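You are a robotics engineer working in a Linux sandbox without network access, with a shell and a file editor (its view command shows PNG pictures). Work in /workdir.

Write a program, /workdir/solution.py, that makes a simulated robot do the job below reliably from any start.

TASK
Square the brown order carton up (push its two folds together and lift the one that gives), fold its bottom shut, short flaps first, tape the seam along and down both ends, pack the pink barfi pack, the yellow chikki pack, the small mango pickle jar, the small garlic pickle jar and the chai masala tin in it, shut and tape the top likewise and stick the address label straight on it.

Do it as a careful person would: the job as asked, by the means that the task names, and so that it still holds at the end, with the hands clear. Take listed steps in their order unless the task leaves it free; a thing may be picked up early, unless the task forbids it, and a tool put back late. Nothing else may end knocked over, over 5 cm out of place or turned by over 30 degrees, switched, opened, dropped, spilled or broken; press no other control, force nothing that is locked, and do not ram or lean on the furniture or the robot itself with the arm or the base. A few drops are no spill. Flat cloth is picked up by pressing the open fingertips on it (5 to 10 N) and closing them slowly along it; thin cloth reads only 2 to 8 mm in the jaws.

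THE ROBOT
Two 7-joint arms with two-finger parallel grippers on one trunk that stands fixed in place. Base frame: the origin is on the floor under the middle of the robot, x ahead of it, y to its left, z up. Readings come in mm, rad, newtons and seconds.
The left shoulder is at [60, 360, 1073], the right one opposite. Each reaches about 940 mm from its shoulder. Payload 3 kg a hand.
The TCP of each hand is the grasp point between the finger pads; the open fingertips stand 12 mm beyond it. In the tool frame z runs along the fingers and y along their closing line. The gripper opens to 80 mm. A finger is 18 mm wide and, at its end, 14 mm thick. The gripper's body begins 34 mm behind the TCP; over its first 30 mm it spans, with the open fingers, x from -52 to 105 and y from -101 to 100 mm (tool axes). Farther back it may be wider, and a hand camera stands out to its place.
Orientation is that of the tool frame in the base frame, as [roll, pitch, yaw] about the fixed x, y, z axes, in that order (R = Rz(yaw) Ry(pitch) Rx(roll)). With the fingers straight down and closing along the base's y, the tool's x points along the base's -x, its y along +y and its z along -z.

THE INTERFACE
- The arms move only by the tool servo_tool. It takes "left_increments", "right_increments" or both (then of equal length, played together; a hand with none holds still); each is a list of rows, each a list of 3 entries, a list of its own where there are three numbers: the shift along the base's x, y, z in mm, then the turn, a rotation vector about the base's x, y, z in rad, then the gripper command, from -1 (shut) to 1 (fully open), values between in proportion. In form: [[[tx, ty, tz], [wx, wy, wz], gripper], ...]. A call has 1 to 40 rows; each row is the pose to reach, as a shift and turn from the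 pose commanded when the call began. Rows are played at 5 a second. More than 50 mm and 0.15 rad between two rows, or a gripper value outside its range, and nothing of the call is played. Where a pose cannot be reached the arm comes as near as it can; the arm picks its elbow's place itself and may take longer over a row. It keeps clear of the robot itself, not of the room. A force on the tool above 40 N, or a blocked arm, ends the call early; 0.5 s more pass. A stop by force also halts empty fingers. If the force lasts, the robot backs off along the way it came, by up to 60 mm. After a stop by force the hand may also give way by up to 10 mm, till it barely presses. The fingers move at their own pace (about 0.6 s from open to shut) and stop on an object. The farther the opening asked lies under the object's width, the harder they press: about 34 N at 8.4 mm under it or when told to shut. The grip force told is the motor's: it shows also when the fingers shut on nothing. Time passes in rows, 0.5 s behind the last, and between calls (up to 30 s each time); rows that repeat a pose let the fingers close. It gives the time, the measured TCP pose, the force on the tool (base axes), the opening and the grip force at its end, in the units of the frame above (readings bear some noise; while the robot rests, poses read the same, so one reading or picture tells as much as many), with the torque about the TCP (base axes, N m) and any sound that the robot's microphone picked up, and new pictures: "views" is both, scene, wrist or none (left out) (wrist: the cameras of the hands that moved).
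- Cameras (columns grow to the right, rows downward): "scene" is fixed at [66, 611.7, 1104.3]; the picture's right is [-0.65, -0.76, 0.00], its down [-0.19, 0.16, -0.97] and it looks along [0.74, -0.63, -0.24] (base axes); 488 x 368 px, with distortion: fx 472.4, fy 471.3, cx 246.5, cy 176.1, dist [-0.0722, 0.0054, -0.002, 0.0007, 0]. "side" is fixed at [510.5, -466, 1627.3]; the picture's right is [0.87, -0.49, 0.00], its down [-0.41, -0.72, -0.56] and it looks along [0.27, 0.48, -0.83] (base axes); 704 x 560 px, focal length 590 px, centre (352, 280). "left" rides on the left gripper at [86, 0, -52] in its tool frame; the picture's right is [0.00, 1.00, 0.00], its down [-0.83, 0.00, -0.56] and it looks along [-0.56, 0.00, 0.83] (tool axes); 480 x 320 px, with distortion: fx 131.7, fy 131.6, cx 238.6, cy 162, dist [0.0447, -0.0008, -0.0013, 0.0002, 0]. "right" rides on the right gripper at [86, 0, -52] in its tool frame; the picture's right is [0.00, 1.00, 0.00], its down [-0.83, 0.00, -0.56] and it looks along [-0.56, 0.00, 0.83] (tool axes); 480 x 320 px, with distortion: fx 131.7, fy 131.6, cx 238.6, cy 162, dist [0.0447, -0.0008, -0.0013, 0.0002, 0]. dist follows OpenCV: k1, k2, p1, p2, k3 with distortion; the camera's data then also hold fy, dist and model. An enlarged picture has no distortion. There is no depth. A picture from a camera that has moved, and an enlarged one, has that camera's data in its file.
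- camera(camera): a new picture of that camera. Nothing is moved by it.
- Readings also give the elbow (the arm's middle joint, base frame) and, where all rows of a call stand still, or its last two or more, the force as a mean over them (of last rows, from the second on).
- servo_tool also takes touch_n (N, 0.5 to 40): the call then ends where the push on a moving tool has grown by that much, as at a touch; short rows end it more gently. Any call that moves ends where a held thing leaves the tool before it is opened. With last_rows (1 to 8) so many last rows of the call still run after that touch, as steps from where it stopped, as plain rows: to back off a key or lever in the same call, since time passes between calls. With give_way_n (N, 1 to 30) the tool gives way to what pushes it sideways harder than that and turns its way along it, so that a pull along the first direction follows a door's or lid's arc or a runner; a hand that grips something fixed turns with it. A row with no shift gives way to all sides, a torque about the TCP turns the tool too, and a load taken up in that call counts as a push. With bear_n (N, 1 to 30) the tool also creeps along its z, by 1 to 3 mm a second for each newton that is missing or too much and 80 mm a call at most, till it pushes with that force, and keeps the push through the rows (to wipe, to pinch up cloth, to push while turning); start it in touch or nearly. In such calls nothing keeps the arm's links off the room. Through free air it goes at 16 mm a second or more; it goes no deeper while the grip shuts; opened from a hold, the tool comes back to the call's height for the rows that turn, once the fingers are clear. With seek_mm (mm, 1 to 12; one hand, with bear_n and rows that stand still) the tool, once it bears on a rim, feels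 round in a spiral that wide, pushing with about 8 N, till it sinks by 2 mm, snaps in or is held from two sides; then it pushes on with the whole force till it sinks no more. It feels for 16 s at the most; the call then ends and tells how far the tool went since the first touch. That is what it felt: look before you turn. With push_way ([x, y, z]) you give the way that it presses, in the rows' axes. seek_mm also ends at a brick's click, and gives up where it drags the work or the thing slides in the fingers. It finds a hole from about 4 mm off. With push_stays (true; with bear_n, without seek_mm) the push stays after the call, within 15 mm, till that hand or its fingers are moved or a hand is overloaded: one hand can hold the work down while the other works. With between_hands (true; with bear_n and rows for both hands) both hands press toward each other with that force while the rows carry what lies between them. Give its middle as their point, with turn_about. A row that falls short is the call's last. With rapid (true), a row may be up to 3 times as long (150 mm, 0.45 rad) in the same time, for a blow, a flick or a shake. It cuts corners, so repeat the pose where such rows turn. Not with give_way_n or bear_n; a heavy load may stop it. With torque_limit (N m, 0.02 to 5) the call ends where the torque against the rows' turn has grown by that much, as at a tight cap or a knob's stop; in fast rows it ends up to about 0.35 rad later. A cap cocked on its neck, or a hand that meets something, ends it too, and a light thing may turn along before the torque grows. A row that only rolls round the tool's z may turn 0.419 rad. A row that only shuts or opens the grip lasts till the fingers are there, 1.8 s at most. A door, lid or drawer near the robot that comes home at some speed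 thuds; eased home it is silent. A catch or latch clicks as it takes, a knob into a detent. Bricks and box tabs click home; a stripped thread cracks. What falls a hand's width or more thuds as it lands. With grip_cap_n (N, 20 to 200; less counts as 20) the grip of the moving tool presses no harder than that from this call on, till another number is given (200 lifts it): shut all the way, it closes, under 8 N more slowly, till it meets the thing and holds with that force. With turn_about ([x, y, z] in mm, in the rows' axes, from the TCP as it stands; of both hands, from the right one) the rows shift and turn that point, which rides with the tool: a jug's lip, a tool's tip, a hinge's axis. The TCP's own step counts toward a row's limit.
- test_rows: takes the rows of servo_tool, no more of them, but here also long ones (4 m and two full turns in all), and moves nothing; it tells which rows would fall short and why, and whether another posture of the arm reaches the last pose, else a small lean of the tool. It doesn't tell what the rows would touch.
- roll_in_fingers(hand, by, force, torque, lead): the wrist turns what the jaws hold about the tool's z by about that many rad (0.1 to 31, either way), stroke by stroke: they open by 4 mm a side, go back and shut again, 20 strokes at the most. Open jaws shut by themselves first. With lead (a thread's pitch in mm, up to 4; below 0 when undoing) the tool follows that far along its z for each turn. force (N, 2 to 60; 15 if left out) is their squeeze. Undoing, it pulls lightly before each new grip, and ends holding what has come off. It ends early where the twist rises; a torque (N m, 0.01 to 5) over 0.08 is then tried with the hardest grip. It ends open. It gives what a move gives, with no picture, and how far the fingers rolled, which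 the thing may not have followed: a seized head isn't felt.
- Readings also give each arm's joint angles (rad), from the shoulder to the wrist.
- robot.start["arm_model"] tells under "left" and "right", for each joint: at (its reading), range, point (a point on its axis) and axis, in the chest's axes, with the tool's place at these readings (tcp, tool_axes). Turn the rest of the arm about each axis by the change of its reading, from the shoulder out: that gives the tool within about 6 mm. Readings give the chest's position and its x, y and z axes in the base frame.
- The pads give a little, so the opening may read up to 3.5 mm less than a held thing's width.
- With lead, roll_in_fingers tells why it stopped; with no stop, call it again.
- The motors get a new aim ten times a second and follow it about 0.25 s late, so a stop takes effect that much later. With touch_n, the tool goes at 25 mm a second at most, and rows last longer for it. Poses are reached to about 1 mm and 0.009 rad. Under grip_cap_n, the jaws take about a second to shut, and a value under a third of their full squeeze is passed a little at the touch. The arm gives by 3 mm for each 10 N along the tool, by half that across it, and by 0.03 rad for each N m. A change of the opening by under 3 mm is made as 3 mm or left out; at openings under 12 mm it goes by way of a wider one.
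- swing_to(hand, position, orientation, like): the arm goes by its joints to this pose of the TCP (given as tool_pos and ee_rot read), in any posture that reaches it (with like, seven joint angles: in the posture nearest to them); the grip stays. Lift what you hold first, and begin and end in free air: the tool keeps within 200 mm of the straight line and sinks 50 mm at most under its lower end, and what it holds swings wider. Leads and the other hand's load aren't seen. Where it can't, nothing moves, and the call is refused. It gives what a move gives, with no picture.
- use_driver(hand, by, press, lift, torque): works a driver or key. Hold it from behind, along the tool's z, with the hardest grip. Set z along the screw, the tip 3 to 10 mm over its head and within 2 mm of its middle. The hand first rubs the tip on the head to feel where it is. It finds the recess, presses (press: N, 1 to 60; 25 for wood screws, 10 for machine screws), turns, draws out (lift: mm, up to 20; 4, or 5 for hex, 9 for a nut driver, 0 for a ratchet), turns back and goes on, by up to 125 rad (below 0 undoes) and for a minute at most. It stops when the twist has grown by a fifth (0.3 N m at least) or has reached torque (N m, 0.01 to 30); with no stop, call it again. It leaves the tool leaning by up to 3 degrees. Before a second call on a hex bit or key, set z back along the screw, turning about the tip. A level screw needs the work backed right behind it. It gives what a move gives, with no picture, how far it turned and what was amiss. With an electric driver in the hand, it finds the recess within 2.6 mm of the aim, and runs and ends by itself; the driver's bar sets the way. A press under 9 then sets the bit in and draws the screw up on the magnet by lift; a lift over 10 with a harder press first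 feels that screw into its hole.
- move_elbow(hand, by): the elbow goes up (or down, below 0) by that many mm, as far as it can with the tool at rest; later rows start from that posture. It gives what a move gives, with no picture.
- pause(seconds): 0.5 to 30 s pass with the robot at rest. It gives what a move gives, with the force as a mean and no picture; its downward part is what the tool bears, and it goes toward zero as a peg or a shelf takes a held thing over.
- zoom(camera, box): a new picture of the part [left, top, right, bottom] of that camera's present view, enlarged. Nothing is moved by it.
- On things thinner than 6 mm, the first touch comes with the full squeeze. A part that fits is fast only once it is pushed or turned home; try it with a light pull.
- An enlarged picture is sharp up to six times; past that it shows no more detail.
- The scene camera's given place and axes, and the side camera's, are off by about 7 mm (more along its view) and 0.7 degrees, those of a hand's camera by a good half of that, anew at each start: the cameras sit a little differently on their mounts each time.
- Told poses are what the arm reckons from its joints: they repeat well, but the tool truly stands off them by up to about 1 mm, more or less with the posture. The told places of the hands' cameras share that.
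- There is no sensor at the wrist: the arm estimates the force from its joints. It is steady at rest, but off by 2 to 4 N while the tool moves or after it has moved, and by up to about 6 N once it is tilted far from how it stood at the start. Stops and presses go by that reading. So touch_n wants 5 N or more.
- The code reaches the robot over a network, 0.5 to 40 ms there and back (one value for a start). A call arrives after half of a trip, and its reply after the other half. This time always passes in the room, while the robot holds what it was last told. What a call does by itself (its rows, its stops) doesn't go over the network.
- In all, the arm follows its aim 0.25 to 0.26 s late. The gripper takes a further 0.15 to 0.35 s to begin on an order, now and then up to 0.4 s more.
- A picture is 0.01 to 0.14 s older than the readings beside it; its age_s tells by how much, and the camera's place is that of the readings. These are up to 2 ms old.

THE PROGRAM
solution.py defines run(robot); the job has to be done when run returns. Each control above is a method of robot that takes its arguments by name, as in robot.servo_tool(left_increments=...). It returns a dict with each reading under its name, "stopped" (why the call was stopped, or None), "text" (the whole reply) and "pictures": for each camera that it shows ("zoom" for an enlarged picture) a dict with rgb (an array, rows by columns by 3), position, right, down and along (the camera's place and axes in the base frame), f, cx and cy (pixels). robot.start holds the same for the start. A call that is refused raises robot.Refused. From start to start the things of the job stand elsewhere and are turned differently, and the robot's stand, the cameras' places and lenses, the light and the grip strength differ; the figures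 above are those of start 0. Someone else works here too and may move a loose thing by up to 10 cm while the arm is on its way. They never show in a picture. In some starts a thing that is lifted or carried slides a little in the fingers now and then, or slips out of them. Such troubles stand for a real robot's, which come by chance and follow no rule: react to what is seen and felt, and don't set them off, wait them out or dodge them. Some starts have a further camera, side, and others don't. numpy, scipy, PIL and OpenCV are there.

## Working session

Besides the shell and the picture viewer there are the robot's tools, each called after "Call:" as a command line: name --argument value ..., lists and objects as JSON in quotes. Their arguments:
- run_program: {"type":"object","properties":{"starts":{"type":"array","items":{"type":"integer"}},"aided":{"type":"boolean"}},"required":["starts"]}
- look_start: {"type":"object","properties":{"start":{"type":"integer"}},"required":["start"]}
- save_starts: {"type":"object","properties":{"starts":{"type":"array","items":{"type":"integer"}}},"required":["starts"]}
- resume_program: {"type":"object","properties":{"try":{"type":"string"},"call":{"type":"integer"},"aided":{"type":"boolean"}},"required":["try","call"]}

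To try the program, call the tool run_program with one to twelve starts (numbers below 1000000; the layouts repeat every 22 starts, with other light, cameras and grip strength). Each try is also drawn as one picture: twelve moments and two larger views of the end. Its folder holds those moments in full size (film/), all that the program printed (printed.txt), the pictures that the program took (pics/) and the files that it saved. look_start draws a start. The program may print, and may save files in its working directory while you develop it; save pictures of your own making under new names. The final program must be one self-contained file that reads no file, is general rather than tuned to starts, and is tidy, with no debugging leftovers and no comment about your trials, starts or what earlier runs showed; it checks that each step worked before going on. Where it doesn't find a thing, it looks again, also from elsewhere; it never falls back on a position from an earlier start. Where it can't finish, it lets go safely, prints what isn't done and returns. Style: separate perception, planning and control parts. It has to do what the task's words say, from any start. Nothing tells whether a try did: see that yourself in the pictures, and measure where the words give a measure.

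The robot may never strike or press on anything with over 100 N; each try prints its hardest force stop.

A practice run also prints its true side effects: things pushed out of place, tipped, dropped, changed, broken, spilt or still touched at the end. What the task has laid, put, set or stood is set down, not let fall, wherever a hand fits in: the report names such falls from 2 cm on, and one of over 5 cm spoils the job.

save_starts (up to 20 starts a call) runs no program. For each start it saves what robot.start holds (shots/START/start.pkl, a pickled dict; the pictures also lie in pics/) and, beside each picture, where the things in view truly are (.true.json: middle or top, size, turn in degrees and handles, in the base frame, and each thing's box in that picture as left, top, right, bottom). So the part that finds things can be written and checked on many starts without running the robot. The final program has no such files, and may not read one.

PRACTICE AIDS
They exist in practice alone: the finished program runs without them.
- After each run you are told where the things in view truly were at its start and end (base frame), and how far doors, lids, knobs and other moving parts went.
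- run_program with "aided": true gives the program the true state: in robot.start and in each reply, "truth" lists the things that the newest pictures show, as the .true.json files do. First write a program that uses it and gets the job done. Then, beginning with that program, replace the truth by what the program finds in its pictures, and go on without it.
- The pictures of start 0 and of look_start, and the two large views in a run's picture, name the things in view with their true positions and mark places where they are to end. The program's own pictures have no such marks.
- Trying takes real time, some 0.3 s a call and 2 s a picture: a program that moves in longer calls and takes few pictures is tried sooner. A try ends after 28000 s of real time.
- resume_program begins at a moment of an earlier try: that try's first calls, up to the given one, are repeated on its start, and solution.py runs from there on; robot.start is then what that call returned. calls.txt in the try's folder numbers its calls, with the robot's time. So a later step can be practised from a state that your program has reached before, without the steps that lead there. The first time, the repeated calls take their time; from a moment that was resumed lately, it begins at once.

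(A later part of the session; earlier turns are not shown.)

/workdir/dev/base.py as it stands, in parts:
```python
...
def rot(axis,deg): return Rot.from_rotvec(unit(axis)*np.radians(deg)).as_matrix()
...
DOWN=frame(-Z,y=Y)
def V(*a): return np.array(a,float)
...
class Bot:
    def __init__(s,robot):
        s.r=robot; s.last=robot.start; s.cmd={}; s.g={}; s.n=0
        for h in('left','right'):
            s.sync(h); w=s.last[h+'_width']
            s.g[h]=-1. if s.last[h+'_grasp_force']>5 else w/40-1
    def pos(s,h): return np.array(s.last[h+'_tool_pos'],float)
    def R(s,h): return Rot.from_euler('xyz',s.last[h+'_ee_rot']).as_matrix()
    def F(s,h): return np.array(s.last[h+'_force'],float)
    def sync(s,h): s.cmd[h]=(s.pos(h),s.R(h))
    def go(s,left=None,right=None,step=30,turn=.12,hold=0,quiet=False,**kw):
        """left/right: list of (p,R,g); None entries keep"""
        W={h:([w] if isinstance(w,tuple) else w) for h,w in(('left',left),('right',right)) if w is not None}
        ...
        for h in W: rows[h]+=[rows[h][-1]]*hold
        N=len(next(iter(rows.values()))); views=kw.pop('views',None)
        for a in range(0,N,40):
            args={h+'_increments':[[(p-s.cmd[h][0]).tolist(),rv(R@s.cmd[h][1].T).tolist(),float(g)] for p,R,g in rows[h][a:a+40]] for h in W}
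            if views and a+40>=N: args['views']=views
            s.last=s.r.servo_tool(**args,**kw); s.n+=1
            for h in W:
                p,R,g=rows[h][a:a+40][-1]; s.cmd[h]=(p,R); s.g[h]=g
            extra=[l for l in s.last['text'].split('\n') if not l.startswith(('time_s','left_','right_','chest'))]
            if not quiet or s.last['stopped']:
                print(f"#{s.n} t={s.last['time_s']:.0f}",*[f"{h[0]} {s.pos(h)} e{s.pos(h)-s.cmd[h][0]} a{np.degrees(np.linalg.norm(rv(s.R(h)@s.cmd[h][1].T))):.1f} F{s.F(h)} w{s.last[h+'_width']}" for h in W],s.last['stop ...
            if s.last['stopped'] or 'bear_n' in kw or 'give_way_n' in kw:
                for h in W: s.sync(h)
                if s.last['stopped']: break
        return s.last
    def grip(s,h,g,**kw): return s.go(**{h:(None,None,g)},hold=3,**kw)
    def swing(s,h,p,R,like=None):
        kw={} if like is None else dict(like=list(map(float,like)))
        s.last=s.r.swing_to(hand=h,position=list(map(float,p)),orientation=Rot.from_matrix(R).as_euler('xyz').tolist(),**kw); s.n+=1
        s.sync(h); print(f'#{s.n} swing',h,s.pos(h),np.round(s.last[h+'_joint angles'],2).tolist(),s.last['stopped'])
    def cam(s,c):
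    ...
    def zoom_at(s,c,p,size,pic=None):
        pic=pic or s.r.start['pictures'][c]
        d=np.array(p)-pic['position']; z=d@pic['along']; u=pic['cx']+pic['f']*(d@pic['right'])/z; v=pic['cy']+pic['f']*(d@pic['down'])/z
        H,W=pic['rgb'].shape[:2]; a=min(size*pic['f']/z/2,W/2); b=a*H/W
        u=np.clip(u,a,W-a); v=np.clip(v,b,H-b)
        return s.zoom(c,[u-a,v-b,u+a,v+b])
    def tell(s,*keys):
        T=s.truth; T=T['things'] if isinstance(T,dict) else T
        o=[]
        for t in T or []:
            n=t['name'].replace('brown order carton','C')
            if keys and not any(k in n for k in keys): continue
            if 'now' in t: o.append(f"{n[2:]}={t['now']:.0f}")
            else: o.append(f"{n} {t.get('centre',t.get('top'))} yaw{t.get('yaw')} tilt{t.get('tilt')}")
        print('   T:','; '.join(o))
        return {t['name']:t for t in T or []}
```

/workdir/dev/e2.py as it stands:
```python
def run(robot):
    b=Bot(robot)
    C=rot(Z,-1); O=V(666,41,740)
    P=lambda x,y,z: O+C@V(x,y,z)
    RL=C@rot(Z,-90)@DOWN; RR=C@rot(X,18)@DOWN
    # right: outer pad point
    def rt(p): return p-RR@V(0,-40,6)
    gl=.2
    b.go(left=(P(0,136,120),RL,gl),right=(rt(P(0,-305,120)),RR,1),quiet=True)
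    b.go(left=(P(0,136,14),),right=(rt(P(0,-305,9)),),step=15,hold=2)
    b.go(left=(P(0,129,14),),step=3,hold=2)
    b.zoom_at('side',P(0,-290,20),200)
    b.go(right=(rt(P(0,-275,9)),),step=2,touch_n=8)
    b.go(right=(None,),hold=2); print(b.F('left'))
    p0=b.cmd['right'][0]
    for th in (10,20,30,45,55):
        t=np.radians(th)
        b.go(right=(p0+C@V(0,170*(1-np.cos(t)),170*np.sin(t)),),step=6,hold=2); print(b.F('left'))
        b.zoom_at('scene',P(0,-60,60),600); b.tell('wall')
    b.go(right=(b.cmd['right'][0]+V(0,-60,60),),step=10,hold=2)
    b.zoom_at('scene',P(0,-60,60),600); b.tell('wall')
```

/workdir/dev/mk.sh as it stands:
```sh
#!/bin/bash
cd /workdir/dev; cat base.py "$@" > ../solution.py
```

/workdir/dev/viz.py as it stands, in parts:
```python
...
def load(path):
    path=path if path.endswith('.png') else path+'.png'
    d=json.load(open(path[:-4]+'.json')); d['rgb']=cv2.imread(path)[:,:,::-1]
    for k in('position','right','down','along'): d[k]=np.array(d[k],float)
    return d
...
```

Call:
run_program --starts '[0]' --aided true

```text
start 0: the program ran to its end; ended at 24 s after 18 calls; force stops 0; side effects: none; picture: runs/005_start0/film.png
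truly, at the start (base frame, mm): brown order carton middle [666.0, 41.0, 742.0], turned -91.0 degrees; pink barfi pack middle [820.0, 323.0, 758.0], turned 4.0 degrees; brown order carton inside top [622.0, 42.0, 828.0], turned -91.0 degrees; yellow chikki pack middle [874.0, 240.0, 755.0], turned 12.0 degrees; small mango pickle jar middle [638.0, 236.0, 761.0], turned -77.0 degrees; small garlic pickle jar middle [715.0, 328.0, 761.0], turned -95.0 degrees; chai masala tin middle [759.0, 214.0, 761.0], turned -94.0 degrees; address label middle [885.0, -272.0, 815.0], turned -120.0 degrees; brown order carton back bottom flap middle [569.0, -127.0, 752.0], turned to 0.0 degrees (shut 90.0, open 0.0); brown order carton right bottom flap middle [572.0, -162.0, 745.0], turned to -0.0 degrees (shut 90.0, open 0.0); brown order carton back wall middle [663.0, -129.0, 752.0], turned to 178.0 degrees (shut 90.0, open 0.0); brown order carton front bottom flap middle [573.0, 43.0, 742.0], turned to 0.0 degrees (shut 90.0, open 0.0); brown order carton right wall middle [662.0, -164.0, 745.0], turned to 2.0 degrees (shut 90.0, open 0.0); brown order carton left bottom flap middle [577.0, 78.0, 749.0], turned to 0.0 degrees (shut 90.0, open 0.0); brown order carton left wall middle [667.0, 76.0, 749.0], turned to 2.0 degrees (shut 90.0, open 0.0); brown order carton back top flap middle [757.0, -131.0, 752.0], turned to 0.0 degrees (shut 90.0, open 0.0)
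truly, at the end (base frame, mm): brown order carton middle [666.0, 41.0, 742.0], turned -91.0 degrees; pink barfi pack middle [820.0, 323.0, 758.0], turned 4.0 degrees; brown order carton inside top [622.0, 42.0, 828.0], turned -91.0 degrees; yellow chikki pack middle [874.0, 240.0, 755.0], turned 12.0 degrees; small mango pickle jar middle [638.0, 236.0, 761.0], turned -77.0 degrees; small garlic pickle jar middle [715.0, 328.0, 761.0], turned -95.0 degrees; chai masala tin middle [759.0, 214.0, 761.0], turned -94.0 degrees; address label middle [885.0, -272.0, 815.0], turned -120.0 degrees; brown order carton left wall middle [667.0, 76.0, 749.0], turned to 2.0 degrees (shut 90.0, open 0.0); brown order carton left bottom flap middle [577.0, 78.0, 749.0], turned to 0.0 degrees (shut 90.0, open 0.0); brown order carton left top flap middle [757.0, 74.0, 749.0], turned to 0.0 degrees (shut 90.0, open 0.0); brown order carton front bottom flap middle [573.0, 43.0, 742.0], turned to 0.0 degrees (shut 90.0, open 0.0); brown order carton front top flap middle [760.0, 39.0, 742.0], turned to 0.0 degrees (shut 90.0, open 0.0); brown order carton right wall middle [662.0, -164.0, 745.0], turned to 2.0 degrees (shut 90.0, open 0.0); brown order carton back wall middle [663.0, -129.0, 752.0], turned to 178.0 degrees (shut 90.0, open 0.0); brown order carton right top flap middle [752.0, -166.0, 745.0], turned to -0.0 degrees (shut 90.0, open 0.0)
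truly, parts that move: brown order carton back bottom flap turns from 90 (shut) to 0 (open) degrees: 0 at the start, 0 to 0 on the way, 0 at the end; brown order carton right bottom flap turns from 90 (shut) to 0 (open) degrees: -0 at the start, -0 to -0 on the way, -0 at the end; brown order carton back wall turns from 90 (shut) to 0 (open) degrees: 178 at the start, 178 to 178 on the way, 178 at the end; brown order carton front bottom flap turns from 90 (shut) to 0 (open) degrees: 0 at the start, 0 to 0 on the way, 0 at the end; brown order carton right wall turns from 90 (shut) to 0 (open) degrees: 2 at the start, 2 to 2 on the way, 2 at the end; brown order carton left bottom flap turns from 90 (shut) to 0 (open) degrees: 0 at the start, 0 to 0 on the way, 0 at the end; brown order carton left wall turns from 90 (shut) to 0 (open) degrees: 2 at the start, 2 to 2 on the way, 2 at the end; brown order carton back top flap turns from 90 (shut) to 0 (open) degrees: 0 at the start, 0 to 0 on the way, 0 at the end
#2 t=7 l [668.2 176.9 754.3] e[-0.2 -0.1  0.3] a0.2 F[-0.2  0.3 -1.6] w48.1 r [ 661.  -227.1  768.5] e[-0.3  0.7  1.4] a0.1 F[-1.6 -1.   1.7] w79.8  left joints allow a turn about the tool's z of: [2.967, -3.84] right joints allow a turn about the tool's z of: [2.618, -4.363]
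#3 t=8 l [668.2 169.8 753.6] e[-0.1 -0.2 -0.4] a0.2 F[-1.3  0.  -2. ] w48.1  left joints allow a turn about the tool's z of: [2.967, -3.84]
#5 t=9 r [ 661.1 -225.8  768.5] e[ -0.7 -28.    1.4] a0.1 F[-1.2  0.   0.8] w79.8 stopped in row 4 (right hand): the force on the tool changed by as much as was asked; the commanded pose now lies on the row's line, as far along as the tool got right joints allow a turn about the tool's z of: [2.618, -4.363] stopped in row 4 (right hand): the force on the tool changed by as much as was asked; the commanded pose now lies on the row's line, as far along as the tool got
#6 t=10 r [ 661.2 -226.   768.5] e[ 0.1 -0.2  0. ] a0.1 F[-1.2 -0.6  2. ] w79.8  right joints allow a turn about the tool's z of: [2.618, -4.363]
[-1.5  0.  -2.1]
#7 t=13 r [ 661.2 -224.6  796.9] e[ 0.1 -1.4 -1.1] a0.1 F[ 0.6 -1.2 -2.3] w80.0  right joints allow a turn about the tool's z of: [2.618, -4.363]
[-1.4  0.  -2.1]
   T: right wall=2; left wall=2; back wall=178
#9 t=15 r [ 661.4 -216.1  825.4] e[ 0.1 -0.6 -1.2] a0.1 F[ 1.4 -3.2 -2.3] w80.0  right joints allow a turn about the tool's z of: [2.443, -4.363]
[-1.5  0.1 -2. ]
   T: left wall=2; right wall=2; back wall=178
#11 t=17 r [ 661.5 -204.   852. ] e[ 0.  -1.  -1.5] a0.1 F[-1.2 -4.1 -3.7] w80.0  right joints allow a turn about the tool's z of: [2.443, -4.363]
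[-1.3  0.2 -2.1]
   T: left wall=2; right wall=2; back wall=178
#13 t=20 r [ 662.8 -176.8  887.4] e[ 0.8 -0.8 -1.3] a0.1 F[ 0.4 -2.6 -2.3] w80.0  right joints allow a turn about the tool's z of: [2.269, -4.363]
[-1.3  0.4 -2.3]
   T: left wall=2; right wall=2; back wall=178
#15 t=22 r [ 662.7 -153.8  906. ] e[ 0.3 -0.5 -1.8] a0.1 F[-0.6 -2.3 -3.7] w80.0  right joints allow a turn about the tool's z of: [2.269, -4.538]
[-1.2  0.2 -2.1]
   T: left wall=2; back wall=178; right wall=2
#17 t=24 r [ 662.4 -214.   966.7] e[ 0.  -0.7 -1.1] a0.1 F[-0.6 -1.6 -2.5] w80.0  right joints allow a turn about the tool's z of: [2.269, -4.363]
   T: left wall=2; right wall=2; back wall=178
```

```bash
cd /workdir; python3 dev/mont.py - 4 420 zoom
```

```text
/workdir/runs/005_start0 7
```

View /tmp/a.png

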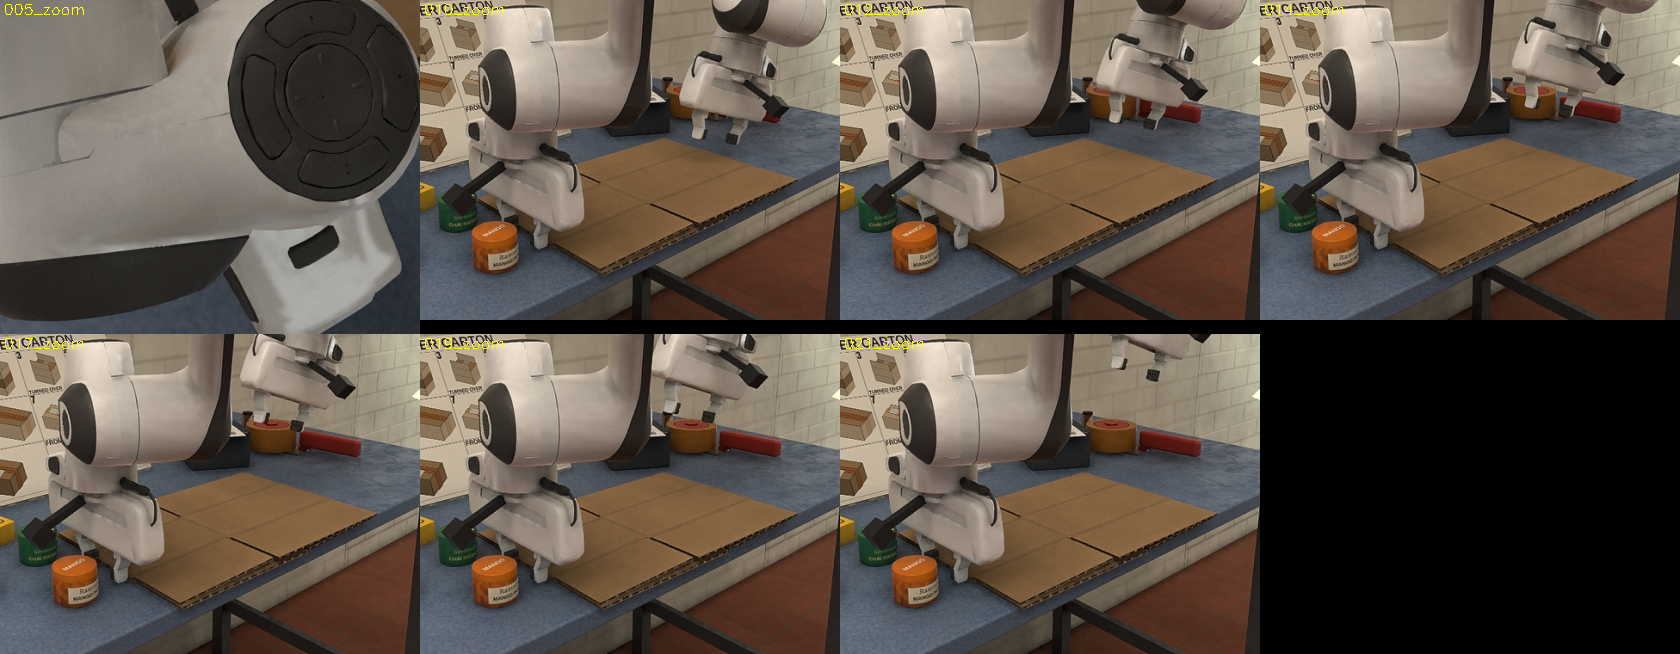

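```bash
cd /workdir/dev; python3 - <<'E'
s=open('base.py').read()
s=s.replace("if not l.startswith(('time_s','left_','right_','chest'))]","if not l.startswith(('time_s','left_','right_','chest','stopped in')) and 'joints allow' not in l]")
s=s.replace("s.last['stopped'] or '',","(s.last['stopped'] or '')[:90],")
open('base.py','w').write(s)
s=open('e2.py').read()
s=s.replace("-305,9","-305,12").replace("-275,9","-275,12").replace("    b.zoom_at('side',P(0,-290,20),200)\n","")
open('e2.py','w').write(s)
E
./mk.sh e2.py
```

```text
(no output)
```

Call:
run_program --starts '[0]' --aided true

```text
start 0: the program ran to its end; ended at 25 s after 17 calls; force stops 0; side effects: none; picture: runs/006_start0/film.png
truly, at the start (base frame, mm): brown order carton middle [666.0, 41.0, 742.0], turned -91.0 degrees; pink barfi pack middle [820.0, 323.0, 758.0], turned 4.0 degrees; brown order carton inside top [622.0, 42.0, 828.0], turned -91.0 degrees; yellow chikki pack middle [874.0, 240.0, 755.0], turned 12.0 degrees; small mango pickle jar middle [638.0, 236.0, 761.0], turned -77.0 degrees; small garlic pickle jar middle [715.0, 328.0, 761.0], turned -95.0 degrees; chai masala tin middle [759.0, 214.0, 761.0], turned -94.0 degrees; address label middle [885.0, -272.0, 815.0], turned -120.0 degrees; brown order carton back bottom flap middle [569.0, -127.0, 752.0], turned to 0.0 degrees (shut 90.0, open 0.0); brown order carton right bottom flap middle [572.0, -162.0, 745.0], turned to -0.0 degrees (shut 90.0, open 0.0); brown order carton back wall middle [663.0, -129.0, 752.0], turned to 178.0 degrees (shut 90.0, open 0.0); brown order carton front bottom flap middle [573.0, 43.0, 742.0], turned to 0.0 degrees (shut 90.0, open 0.0); brown order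 carton right wall middle [662.0, -164.0, 745.0], turned to 2.0 degrees (shut 90.0, open 0.0); brown order carton left bottom flap middle [577.0, 78.0, 749.0], turned to 0.0 degrees (shut 90.0, open 0.0); brown order carton left wall middle [667.0, 76.0, 749.0], turned to 2.0 degrees (shut 90.0, open 0.0); brown order carton back top flap middle [757.0, -131.0, 752.0], turned to 0.0 degrees (shut 90.0, open 0.0)
truly, at the end (base frame, mm): brown order carton middle [667.0, 42.0, 742.0], turned -91.0 degrees; pink barfi pack middle [820.0, 323.0, 758.0], turned 4.0 degrees; brown order carton inside top [623.0, 42.0, 829.0], turned -91.0 degrees; yellow chikki pack middle [874.0, 240.0, 755.0], turned 12.0 degrees; small mango pickle jar middle [638.0, 236.0, 761.0], turned -77.0 degrees; small garlic pickle jar middle [715.0, 328.0, 761.0], turned -95.0 degrees; chai masala tin middle [759.0, 214.0, 761.0], turned -94.0 degrees; address label middle [885.0, -272.0, 815.0], turned -120.0 degrees; brown order carton left wall middle [668.0, 77.0, 749.0], turned to 2.0 degrees (shut 90.0, open 0.0); brown order carton left bottom flap middle [578.0, 78.0, 748.0], turned to 0.3 degrees (shut 90.0, open 0.0); brown order carton left top flap middle [758.0, 75.0, 748.0], turned to 0.3 degrees (shut 90.0, open 0.0); brown order carton front bottom flap middle [573.0, 43.0, 742.0], turned to -0.0 degrees (shut 90.0, open 0.0); brown order carton front top flap middle [761.0, 40.0, 742.0], turned to 0.0 degrees (shut 90.0, open 0.0); brown order carton right wall middle [664.0, -163.0, 745.0], turned to 2.0 degrees (shut 90.0, open 0.0); brown order carton back wall middle [665.0, -128.0, 752.0], turned to 178.0 degrees (shut 90.0, open 0.0); brown order carton right bottom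 flap middle [574.0, -162.0, 745.0], turned to 0.1 degrees (shut 90.0, open 0.0)
truly, parts that move: brown order carton back bottom flap turns from 90 (shut) to 0 (open) degrees: 0 at the start, 0 to 0 on the way, 0 at the end; brown order carton right bottom flap turns from 90 (shut) to 0 (open) degrees: -0 at the start, -0 to 0.1 on the way, 0.1 at the end; brown order carton back wall turns from 90 (shut) to 0 (open) degrees: 178 at the start, 177.8 to 178 on the way, 178 at the end; brown order carton front bottom flap turns from 90 (shut) to 0 (open) degrees: 0 at the start, 0 to 0 on the way, -0 at the end; brown order carton right wall turns from 90 (shut) to 0 (open) degrees: 2 at the start, 2 to 2.2 on the way, 2 at the end; brown order carton left bottom flap turns from 90 (shut) to 0 (open) degrees: 0 at the start, 0 to 0.3 on the way, 0.3 at the end; brown order carton left wall turns from 90 (shut) to 0 (open) degrees: 2 at the start, 2 to 2.2 on the way, 2 at the end; brown order carton back top flap turns from 90 (shut) to 0 (open) degrees: 0 at the start, 0 to 0 on the way, 0 at the end
#2 t=6 l [668.7 177.2 754.2] e[0.3 0.2 0.2] a0.0 F[-0.9 -1.4 -0.5] w48.1 r [ 661.4 -228.   770.2] e[ 0.1 -0.2  0.1] a0.2 F[-1.  -1.2 -2. ] w80.0  
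#3 t=8 l [668.5 169.8 754. ] e[ 0.2 -0.2  0. ] a0.0 F[ 0.   0.3 -1.7] w48.1  
#4 t=11 r [ 662.1 -210.3  769.8] e[  0.3 -12.5  -0.3] a0.5 F[-1.1 -1.8 -2.1] w80.0 stopped in row 13 (right hand): the force on the tool changed by as much as was asked; the 
#5 t=12 r [ 661.5 -210.3  769.9] e[-0.6  0.   0.1] a0.5 F[-1.  -1.8 -2.4] w80.0  
[-0.6  0.  -2. ]
#6 t=14 r [ 661.3 -208.1  799.4] e[-0.8 -0.4  0.1] a0.5 F[ 0.4 -3.  -2.8] w80.0  
[-0.7  2.1 -2. ]
   T: right wall=2; back wall=178; left wall=2
#8 t=16 r [ 661.5 -202.5  828.9] e[-0.8 -2.5  1. ] a0.4 F[ 0.1 -9.9 -1.6] w80.0  
[-0.6  6.  -1.2]
   T: right wall=2; back wall=178; left wall=2
#10 t=18 r [ 663.3 -193.8  856.7] e[ 0.8 -6.3  1.9] a0.6 F[ -1.9 -17.1  -0.8] w80.0  
[-2.  12.5 -0.9]
   T: right wall=2; left wall=2; back wall=178
#12 t=20 r [ 662.  -159.8  889.8] e[-1.   0.7 -0.2] a0.7 F[ 0.8 -2.7 -1.9] w80.0  
[-1.   0.2 -1.4]
   T: right wall=2; back wall=178; left wall=2
#14 t=22 r [ 664.2 -144.2  912.1] e[ 0.8 -6.4  3. ] a0.2 F[  0.2 -14.2   0.3] w80.0  
[-1.2  9.7 -0.7]
   T: right wall=2; back wall=178; left wall=2
#16 t=25 r [ 662.1 -197.9  969.1] e[-1.3 -0.1  0. ] a0.7 F[-0.6 -2.3 -2.7] w80.0  
   T: left wall=2; right wall=2; back wall=178
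```

```bash
cd /workdir; python3 dev/mont.py - 3 420 zoom
```

```text
/workdir/runs/006_start0 6
```

View /tmp/a.png

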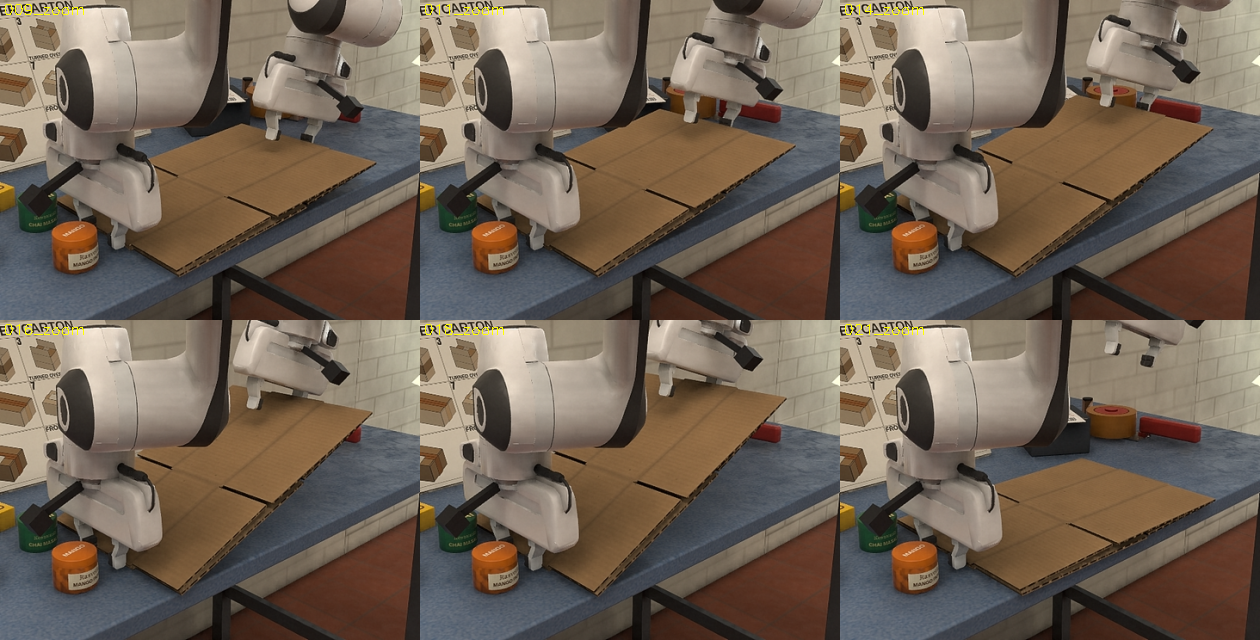

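```bash
cd /workdir/dev; sed -i "s/{t\['now'\]:.0f}/{t['now']:.1f}/" base.py; cat > e2.py <<'E'
def run(robot):
    b=Bot(robot)
    C=rot(Z,-1); O=V(666,41,740)
    P=lambda x,y,z: O+C@V(x,y,z)
    RL=C@rot(Z,-90)@DOWN; RR=C@rot(Z,90)@DOWN
    gl=.2
    b.go(left=(P(0,136,120),RL,gl),right=(P(0,-315,120),RR,gl),quiet=True)
    b.go(left=(P(0,136,14),),right=(P(0,-315,14),),step=15,hold=2,quiet=True)
    b.go(left=(P(0,129,14),),right=(P(0,-301,14),),step=3,hold=2)
    for k in range(7):
        b.go(left=(P(0,129-1.5*k-1.5,14),),right=(P(0,-301+1.5*k+1.5,14),),step=1,hold=3)
        b.zoom_at('scene',P(0,-60,60),600); b.tell('right wall')
        if b.last['stopped']: break
E
./mk.sh e2.py
```

```text
(no output)
```

Call:
run_program --starts '[0]' --aided true

```text
start 0: the program ran to its end; ended at 19 s after 17 calls; force stops 0; side effects: order carton is still touched; order carton right is still touched; order carton back is still touched; order carton left is still touched; picture: runs/007_start0/film.png
truly, at the start (base frame, mm): brown order carton middle [666.0, 41.0, 742.0], turned -91.0 degrees; pink barfi pack middle [820.0, 323.0, 758.0], turned 4.0 degrees; brown order carton inside top [622.0, 42.0, 828.0], turned -91.0 degrees; yellow chikki pack middle [874.0, 240.0, 755.0], turned 12.0 degrees; small mango pickle jar middle [638.0, 236.0, 761.0], turned -77.0 degrees; small garlic pickle jar middle [715.0, 328.0, 761.0], turned -95.0 degrees; chai masala tin middle [759.0, 214.0, 761.0], turned -94.0 degrees; address label middle [885.0, -272.0, 815.0], turned -120.0 degrees; brown order carton back bottom flap middle [569.0, -127.0, 752.0], turned to 0.0 degrees (shut 90.0, open 0.0); brown order carton right bottom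 flap middle [572.0, -162.0, 745.0], turned to -0.0 degrees (shut 90.0, open 0.0); brown order carton back wall middle [663.0, -129.0, 752.0], turned to 178.0 degrees (shut 90.0, open 0.0); brown order carton front bottom flap middle [573.0, 43.0, 742.0], turned to 0.0 degrees (shut 90.0, open 0.0); brown order carton right wall middle [662.0, -164.0, 745.0], turned to 2.0 degrees (shut 90.0, open 0.0); brown order carton left bottom flap middle [577.0, 78.0, 749.0], turned to 0.0 degrees (shut 90.0, open 0.0); brown order carton left wall middle [667.0, 76.0, 749.0], turned to 2.0 degrees (shut 90.0, open 0.0); brown order carton back top flap middle [757.0, -131.0, 752.0], turned to 0.0 degrees (shut 90.0, open 0.0)
truly, at the end (base frame, mm): brown order carton middle [667.0, 40.0, 742.0], turned -91.0 degrees; pink barfi pack middle [820.0, 323.0, 758.0], turned 4.0 degrees; brown order carton inside top [623.0, 40.0, 828.0], turned -91.0 degrees; yellow chikki pack middle [874.0, 240.0, 755.0], turned 12.0 degrees; small mango pickle jar middle [638.0, 236.0, 761.0], turned -77.0 degrees; small garlic pickle jar middle [715.0, 328.0, 761.0], turned -95.0 degrees; chai masala tin middle [759.0, 214.0, 761.0], turned -94.0 degrees; address label middle [885.0, -272.0, 815.0], turned -120.0 degrees; brown order carton left wall middle [668.0, 75.0, 749.0], turned to 2.0 degrees (shut 90.0, open 0.0); brown order carton right wall middle [663.0, -166.0, 745.0], turned to 2.0 degrees (shut 90.0, open 0.0); brown order carton back wall middle [664.0, -130.0, 752.0], turned to 178.0 degrees (shut 90.0, open 0.0); brown order carton left bottom flap middle [578.0, 77.0, 749.0], turned to 0.0 degrees (shut 90.0, open 0.0); brown order carton right top flap middle [753.0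, -167.0, 745.0], turned to -0.0 degrees (shut 90.0, open 0.0); brown order carton left top flap middle [758.0, 73.0, 749.0], turned to 0.0 degrees (shut 90.0, open 0.0); brown order carton right bottom flap middle [573.0, -164.0, 745.0], turned to -0.0 degrees (shut 90.0, open 0.0); brown order carton front bottom flap middle [573.0, 42.0, 742.0], turned to 0.0 degrees (shut 90.0, open 0.0)
truly, parts that move: brown order carton back bottom flap turns from 90 (shut) to 0 (open) degrees: 0 at the start, 0 to 0 on the way, 0 at the end; brown order carton right bottom flap turns from 90 (shut) to 0 (open) degrees: -0 at the start, -0 to -0 on the way, -0 at the end; brown order carton back wall turns from 90 (shut) to 0 (open) degrees: 178 at the start, 178 to 178 on the way, 178 at the end; brown order carton front bottom flap turns from 90 (shut) to 0 (open) degrees: 0 at the start, 0 to 0 on the way, 0 at the end; brown order carton right wall turns from 90 (shut) to 0 (open) degrees: 2 at the start, 2 to 2 on the way, 2 at the end; brown order carton left bottom flap turns from 90 (shut) to 0 (open) degrees: 0 at the start, 0 to 0 on the way, 0 at the end; brown order carton left wall turns from 90 (shut) to 0 (open) degrees: 2 at the start, 2 to 2 on the way, 2 at the end; brown order carton back top flap turns from 90 (shut) to 0 (open) degrees: 0 at the start, 0 to 0 on the way, 0 at the end
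#3 t=8 l [668.4 169.8 753.9] e[ 0.1 -0.2 -0.1] a0.3 F[-0.8  0.1 -2.4] w48.1 r [ 660.5 -260.2  753.9] e[-0.2 -0.2 -0.1] a0.2 F[-0.1 -1.8 -1.9] w48.1  
#4 t=9 l [668.6 168.5 753.9] e[ 0.4  0.  -0.1] a0.3 F[-0.7 -0.2 -2.3] w48.1 r [ 660.7 -258.4  754.3] e[-0.1  0.1  0.3] a0.3 F[-0.5 -2.3 -2.5] w48.1  
   T: right wall=2.0
#6 t=11 l [668.6 167.8 754. ] e[0.4 0.8 0. ] a0.3 F[-0.9  2.4 -2.2] w48.1 r [ 660.7 -258.4  754.3] e[-0.1 -1.4  0.3] a0.2 F[-0.6 -4.8 -2.1] w48.1  
   T: right wall=2.0
#8 t=12 l [668.7 167.5 754.1] e[0.5 2.  0.1] a0.1 F[-1.   6.2 -1.9] w48.1 r [ 660.6 -258.6  754.3] e[-0.2 -3.1  0.3] a0.2 F[-0.8 -7.6 -1.9] w48.1  
   T: right wall=2.0
#10 t=14 l [668.7 167.5 754.1] e[0.6 3.5 0.1] a0.2 F[-0.8  8.  -1.9] w48.1 r [ 660.6 -258.5  754.3] e[-0.3 -4.5  0.3] a0.3 F[-0.8 -9.8 -2. ] w48.1  
   T: right wall=2.0
#12 t=16 l [669.  167.5 754.1] e[0.9 5.  0.1] a0.2 F[-0.8 10.5 -1.5] w48.1 r [ 660.8 -258.5  754.3] e[-0.1 -6.   0.3] a0.2 F[ -0.1 -12.7  -1.6] w47.8  
   T: right wall=2.0
#14 t=17 l [669.5 167.5 754.3] e[1.4 6.5 0.3] a0.2 F[-1.6 13.2 -0.9] w48.1 r [ 660.7 -258.4  754.3] e[-0.2 -7.4  0.3] a0.3 F[ -0.4 -15.2  -1.2] w48.1  
   T: right wall=2.0
#16 t=19 l [669.8 167.5 754.3] e[1.7 8.  0.3] a0.4 F[-1.6 16.9 -0.6] w48.1 r [ 661.  -258.4  754.3] e[ 0.1 -8.9  0.3] a0.3 F[ -0.4 -18.   -1.1] w48.1  
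   T: right wall=2.0
```

```bash
cd /workdir/dev; python3 - <<'E'
s=open('base.py').read()
s=s.replace("""s.g[h]=-1. if s.last[h+'_grasp_force']>5 else w/40-1
""","""s.g[h]=-1. if s.last[h+'_grasp_force']>5 else w/40-1
        s.v={}; s.pics=robot.start.get('pictures')
        if RESUME: s.n,s.cmd,s.g,s.v,s.pics=pickle.loads(RESUME)
        s.pics={c:{**p,'rgb':p['rgb'][:,:,:0]} for c,p in s.pics.items()}
    def save(s):
        with open('state.pk','ab') as f: pickle.dump((s.n,s.cmd,s.g,s.v,s.pics),f)
""")
s=s.replace("""                for h in W: s.sync(h)
                if s.last['stopped']: break
""","""                for h in W: s.sync(h)
            s.save()
            if s.last['stopped']: break
""")
s=s.replace("s.sync(h); print(f'#{s.n} swing'","s.sync(h); s.save(); print(f'#{s.n} swing'")
s=s.replace("pic=pic or s.r.start['pictures'][c]","pic=pic or s.pics[c]")
open('base.py','w').write(s)
E
cat > mk.sh <<'E'
#!/bin/bash
# mk.sh file [run call]
cd /workdir/dev; python3 - "$@" <<'P'
import sys,pickle,glob
st=None
if len(sys.argv)>2:
    d=glob.glob(f'/workdir/runs/{sys.argv[2]}*')[0]; f=open(glob.glob(d+'/**/state.pk',recursive=True)[0],'rb'); n=int(sys.argv[3])
    while True:
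        try: x=pickle.load(f)
        except EOFError: break
        if x[0]<=n: st=x
    print(d,'state of call',st[0]); st=pickle.dumps((n,)+st[1:])
open('../solution.py','w').write(f'RESUME={st!r}\n'+open('base.py').read()+''.join(open(x).read() for x in sys.argv[1].split(',')))
P
E
cat > e2.py <<'E'
def run(robot):
    import os; print(os.getcwd(),os.path.exists('/workdir/dev/base.py'))
    b=Bot(robot)
    C=rot(Z,-1); O=V(666,41,740)
    P=lambda x,y,z: O+C@V(x,y,z)
    RL=C@rot(Z,-90)@DOWN; RR=C@rot(Z,90)@DOWN
    gl=.2
    b.go(left=(P(0,136,120),RL,gl),right=(P(0,-315,120),RR,gl),quiet=True)
    b.go(left=(P(0,136,14),),right=(P(0,-315,14),),step=15,hold=2,quiet=True)
    b.go(left=(P(0,129,14),),right=(P(0,-301,14),),step=3,hold=2,quiet=True)
    for k in (13,16,18,20,22):
        b.go(left=(P(0,129-k,14),),right=(P(0,-301+k,14),),step=1,hold=3)
        b.zoom_at('scene',P(0,-60,60),600); b.tell('right wall')
        if b.last['stopped']: break
E
./mk.sh e2.py
```

```text
(no output)
```

Call:
run_program --starts '[0]' --aided true

```text
start 0: the program ran to its end; ended at 18 s after 13 calls; force stops 1, the hardest at 40 N; side effects: order carton is still touched; order carton right is still touched; order carton back is still touched; order carton left is still touched; picture: runs/008_start0/film.png
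truly, at the start (base frame, mm): brown order carton middle [666.0, 41.0, 742.0], turned -91.0 degrees; pink barfi pack middle [820.0, 323.0, 758.0], turned 4.0 degrees; brown order carton inside top [622.0, 42.0, 828.0], turned -91.0 degrees; yellow chikki pack middle [874.0, 240.0, 755.0], turned 12.0 degrees; small mango pickle jar middle [638.0, 236.0, 761.0], turned -77.0 degrees; small garlic pickle jar middle [715.0, 328.0, 761.0], turned -95.0 degrees; chai masala tin middle [759.0, 214.0, 761.0], turned -94.0 degrees; address label middle [885.0, -272.0, 815.0], turned -120.0 degrees; brown order carton back bottom flap middle [569.0, -127.0, 752.0], turned to 0.0 degrees (shut 90.0, open 0.0); brown order carton right bottom flap middle [572.0, -162.0, 745.0], turned to -0.0 degrees (shut 90.0, open 0.0); brown order carton back wall middle [663.0, -129.0, 752.0], turned to 178.0 degrees (shut 90.0, open 0.0); brown order carton front bottom flap middle [573.0, 43.0, 742.0], turned to 0.0 degrees (shut 90.0, open 0.0); brown order carton right wall middle [662.0, -164.0, 745.0], turned to 2.0 degrees (shut 90.0, open 0.0); brown order carton left bottom flap middle [577.0, 78.0, 749.0], turned to 0.0 degrees (shut 90.0, open 0.0); brown order carton left wall middle [667.0, 76.0, 749.0], turned to 2.0 degrees (shut 90.0, open 0.0); brown order carton back top flap middle [757.0, -131.0, 752.0], turned to 0.0 degrees (shut 90.0, open 0.0)
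truly, at the end (base frame, mm): brown order carton middle [668.0, 40.0, 742.0], turned -91.0 degrees; pink barfi pack middle [820.0, 323.0, 758.0], turned 4.0 degrees; brown order carton inside top [624.0, 41.0, 828.0], turned -91.0 degrees; yellow chikki pack middle [874.0, 240.0, 755.0], turned 12.0 degrees; small mango pickle jar middle [638.0, 236.0, 761.0], turned -77.0 degrees; small garlic pickle jar middle [715.0, 328.0, 761.0], turned -95.0 degrees; chai masala tin middle [759.0, 214.0, 761.0], turned -94.0 degrees; address label middle [885.0, -272.0, 815.0], turned -120.0 degrees; brown order carton left wall middle [669.0, 75.0, 749.0], turned to 2.0 degrees (shut 90.0, open 0.0); brown order carton right wall middle [664.0, -166.0, 745.0], turned to 2.0 degrees (shut 90.0, open 0.0); brown order carton back wall middle [664.0, -130.0, 752.0], turned to 178.0 degrees (shut 90.0, open 0.0); brown order carton left bottom flap middle [579.0, 77.0, 749.0], turned to 0.0 degrees (shut 90.0, open 0.0); brown order carton right top flap middle [754.0, -167.0, 745.0], turned to -0.0 degrees (shut 90.0, open 0.0); brown order carton right bottom flap middle [574.0, -163.0, 745.0], turned to -0.0 degrees (shut 90.0, open 0.0); brown order carton left top flap middle [759.0, 73.0, 749.0], turned to 0.0 degrees (shut 90.0, open 0.0); brown order carton front bottom flap middle [574.0, 42.0, 742.0], turned to 0.0 degrees (shut 90.0, open 0.0)
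truly, parts that move: brown order carton back bottom flap turns from 90 (shut) to 0 (open) degrees: 0 at the start, 0 to 0 on the way, 0 at the end; brown order carton right bottom flap turns from 90 (shut) to 0 (open) degrees: -0 at the start, -0 to -0 on the way, -0 at the end; brown order carton back wall turns from 90 (shut) to 0 (open) degrees: 178 at the start, 178 to 178 on the way, 178 at the end; brown order carton front bottom flap turns from 90 (shut) to 0 (open) degrees: 0 at the start, 0 to 0 on the way, 0 at the end; brown order carton right wall turns from 90 (shut) to 0 (open) degrees: 2 at the start, 2 to 2 on the way, 2 at the end; brown order carton left bottom flap turns from 90 (shut) to 0 (open) degrees: 0 at the start, 0 to 0 on the way, 0 at the end; brown order carton left wall turns from 90 (shut) to 0 (open) degrees: 2 at the start, 2 to 2 on the way, 2 at the end; brown order carton back top flap turns from 90 (shut) to 0 (open) degrees: 0 at the start, 0 to 0 on the way, 0 at the end
/workdir/runs/008_start0 True
#4 t=12 l [669.6 167.5 754.2] e[ 1.6 10.5  0.2] a0.5 F[ 0.3 19.1  0.1] w48.1 r [ 661.5 -258.4  754.2] e[  0.5 -11.4   0.2] a0.3 F[ -0.1 -23.5   0.1] w48.1  
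   T: right wall=2.0
#6 t=13 l [669.9 167.5 754.2] e[ 1.9 13.5  0.2] a0.7 F[-0.7 25.5  0.8] w48.1 r [ 661.6 -258.2  754.2] e[  0.6 -14.2   0.2] a0.5 F[  0.1 -29.1   0.5] w48.1  
   T: right wall=2.0
#8 t=15 l [670.3 167.5 754.3] e[ 2.4 15.5  0.3] a0.8 F[-1.3 28.4  1.3] w48.1 r [ 661.7 -258.2  754.2] e[  0.6 -16.2   0.2] a0.6 F[ -1.1 -33.    1. ] w48.1  
   T: right wall=2.0
#10 t=16 l [670.7 167.5 754.4] e[ 2.8 17.5  0.4] a1.1 F[-0.5 32.4  1.4] w48.1 r [ 661.8 -258.1  754.2] e[  0.7 -18.1   0.2] a0.6 F[ -1.  -35.8   1.2] w48.1  
   T: right wall=2.0
#12 t=18 l [670.8 167.5 754.8] e[ 2.9 19.5  0.8] a1.2 F[-0.4  0.2 -1.9] w48.1 r [ 661.6 -258.4  754.4] e[  0.5 -20.4   0.4] a0.7 F[-0.7 -3.9 -0.5] w48.1 stopped in row 4 (right hand): the force on the tool passed its limit at 40 N (the reading stops so far: 1, the hardest at 40 N
   T: right wall=2.0
```

```bash
cd /workdir/dev; cat > e3.py <<'E'
def run(robot):
    b=Bot(robot)
    C=rot(Z,-1); O=V(666,41,740)
    P=lambda x,y,z: O+C@V(x,y,z)
    p0=b.cmd['right'][0]
    for th in (2,5,10,15,20,30,40,50):
        t=np.radians(th)
        b.go(right=(p0+C@V(0,170*(1-np.cos(t)),170*np.sin(t)),),step=3,hold=2); print(b.F('left'))
        b.zoom_at('scene',P(0,-60,60),600); b.tell('right wall')
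        if b.last['stopped']: break
E
./mk.sh e3.py 008 6
```

```text
/workdir/runs/008_start0 state of call 6
```

Call:
resume_program --try "008_start0" --call 6 --aided true

```text
start 0: the program ran to its end; ended at 31 s after 16 calls; force stops 0; side effects: order carton right is still touched; order carton left is still touched; picture: runs/009_start0/film.png
truly, at the start (base frame, mm): brown order carton middle [666.0, 41.0, 742.0], turned -91.0 degrees; pink barfi pack middle [820.0, 323.0, 758.0], turned 4.0 degrees; brown order carton inside top [622.0, 42.0, 828.0], turned -91.0 degrees; yellow chikki pack middle [874.0, 240.0, 755.0], turned 12.0 degrees; small mango pickle jar middle [638.0, 236.0, 761.0], turned -77.0 degrees; small garlic pickle jar middle [715.0, 328.0, 761.0], turned -95.0 degrees; chai masala tin middle [759.0, 214.0, 761.0], turned -94.0 degrees; address label middle [885.0, -272.0, 815.0], turned -120.0 degrees; brown order carton back bottom flap middle [569.0, -127.0, 752.0], turned to 0.0 degrees (shut 90.0, open 0.0); brown order carton right bottom flap middle [572.0, -162.0, 745.0], turned to -0.0 degrees (shut 90.0, open 0.0); brown order carton back wall middle [663.0, -129.0, 752.0], turned to 178.0 degrees (shut 90.0, open 0.0); brown order carton front bottom flap middle [573.0, 43.0, 742.0], turned to 0.0 degrees (shut 90.0, open 0.0); brown order carton right wall middle [662.0, -164.0, 745.0], turned to 2.0 degrees (shut 90.0, open 0.0); brown order carton left bottom flap middle [577.0, 78.0, 749.0], turned to 0.0 degrees (shut 90.0, open 0.0); brown order carton left wall middle [667.0, 76.0, 749.0], turned to 2.0 degrees (shut 90.0, open 0.0); brown order carton back top flap middle [757.0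, -131.0, 752.0], turned to 0.0 degrees (shut 90.0, open 0.0)
truly, at the end (base frame, mm): brown order carton middle [668.0, 29.0, 742.0], turned -91.0 degrees; pink barfi pack middle [820.0, 323.0, 758.0], turned 4.0 degrees; brown order carton inside top [624.0, 30.0, 828.0], turned -91.0 degrees; yellow chikki pack middle [874.0, 240.0, 755.0], turned 12.0 degrees; small mango pickle jar middle [638.0, 236.0, 761.0], turned -77.0 degrees; small garlic pickle jar middle [715.0, 328.0, 761.0], turned -95.0 degrees; chai masala tin middle [759.0, 214.0, 761.0], turned -94.0 degrees; address label middle [885.0, -272.0, 815.0], turned -120.0 degrees; brown order carton left wall middle [670.0, 106.0, 817.0], turned to 58.2 degrees (shut 90.0, open 0.0); brown order carton right wall middle [665.0, -137.0, 815.0], turned to 58.2 degrees (shut 90.0, open 0.0); brown order carton left bottom flap middle [580.0, 108.0, 817.0], turned to 0.0 degrees (shut 90.0, open 0.0); brown order carton left top flap middle [760.0, 104.0, 817.0], turned to 0.0 degrees (shut 90.0, open 0.0); brown order carton right bottom flap middle [575.0, -135.0, 815.0], turned to -0.0 degrees (shut 90.0, open 0.0); brown order carton right top flap middle [755.0, -139.0, 815.0], turned to -0.0 degrees (shut 90.0, open 0.0); brown order carton back wall middle [667.0, -60.0, 890.0], turned to 121.8 degrees (shut 90.0, open 0.0); brown order carton back bottom flap middle [573.0, -58.0, 890.0], turned to -0.0 degrees (shut 90.0, open 0.0)
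truly, parts that move: brown order carton back bottom flap turns from 90 (shut) to 0 (open) degrees: 0 at the start, 0 to 0 on the way, -0 at the end; brown order carton right bottom flap turns from 90 (shut) to 0 (open) degrees: -0 at the start, -0 to -0 on the way, -0 at the end; brown order carton back wall turns from 90 (shut) to 0 (open) degrees: 178 at the start, 121.8 to 178 on the way, 121.8 at the end; brown order carton front bottom flap turns from 90 (shut) to 0 (open) degrees: 0 at the start, 0 to 0.1 on the way, 0.1 at the end; brown order carton right wall turns from 90 (shut) to 0 (open) degrees: 2 at the start, 2 to 58.2 on the way, 58.2 at the end; brown order carton left bottom flap turns from 90 (shut) to 0 (open) degrees: 0 at the start, 0 to 0 on the way, 0 at the end; brown order carton left wall turns from 90 (shut) to 0 (open) degrees: 2 at the start, 2 to 58.2 on the way, 58.2 at the end; brown order carton back top flap turns from 90 (shut) to 0 (open) degrees: 0 at the start, 0 to 0 on the way, 0 at the end
#7 t=15 r [ 661.4 -258.   759.3] e[  0.4 -14.1  -0.6] a0.5 F[  0.6 -28.5  -1. ] w48.1  
[-0.4 25.4  0.7]
   T: right wall=3.6
#9 t=16 r [ 661.8 -257.1  768.9] e[  0.8 -13.8   0.1] a0.5 F[ -0.2 -28.8   1. ] w48.1  
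[-0.3 25.5  0.7]
   T: right wall=6.9
#11 t=18 r [ 662.3 -255.   783.7] e[  1.2 -13.6   0.2] a0.5 F[ -1.2 -26.7   2.7] w48.1  
[-0.3 25.4  0.3]
   T: right wall=12.6
#13 t=20 r [ 662.3 -250.4  800.1] e[  1.2 -12.2   2.1] a0.4 F[  0.9 -23.9   4.2] w48.1  
[-0.1 24.5  1. ]
   T: right wall=19.6
#15 t=22 r [ 662.5 -245.3  814.7] e[  1.3 -11.6   2.6] a0.3 F[ -0.7 -22.9   3.6] w48.1  
[ 0.3 23.   0.6]
   T: right wall=24.9
#17 t=25 r [ 663.3 -229.7  843.5] e[ 1.9 -8.5  4.5] a0.2 F[ -0.7 -19.4   7. ] w48.1  
[ 0.3 21.6  0.1]
   T: right wall=36.2
#19 t=28 r [ 663.4 -210.1  868.4] e[ 1.7 -5.9  5.1] a0.4 F[ -0.5 -13.    7.2] w48.1  
[ 0.4 15.4 -0.5]
   T: right wall=48.4
#21 t=31 r [ 663.3 -191.3  886. ] e[ 1.2 -8.1  1.8] a0.4 F[ -0.5 -16.4   3.3] w48.1  
[-1.  16.9  5.8]
   T: right wall=58.2
```

```bash
cd /workdir/dev; cat > e3.py <<'E'
def run(robot):
    b=Bot(robot)
    C=rot(Z,-1); O=V(666,41,740)
    P=lambda x,y,z: O+C@V(x,y,z)
    def look(): b.zoom_at('scene',P(0,-60,60),600); return b.tell('right wall')
    p0=b.cmd['right'][0]; l0=b.cmd['left'][0]
    b.go(left=(l0+V(0,12,0),),step=2,hold=2); print(b.F('right')); look()
    b.go(right=(p0+V(0,-20,-10),),step=3,hold=2); print(b.F('left')); look()
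    b.go(right=(p0+V(0,-45,-25),),step=3,hold=2); print(b.F('left')); look()
    b.go(right=(p0+V(0,-80,-25),),step=6,hold=2); look()
    robot.pause(seconds=5); look()
E
./mk.sh e3.py 009 19
```

```text
/workdir/runs/009_start0 state of call 19
```

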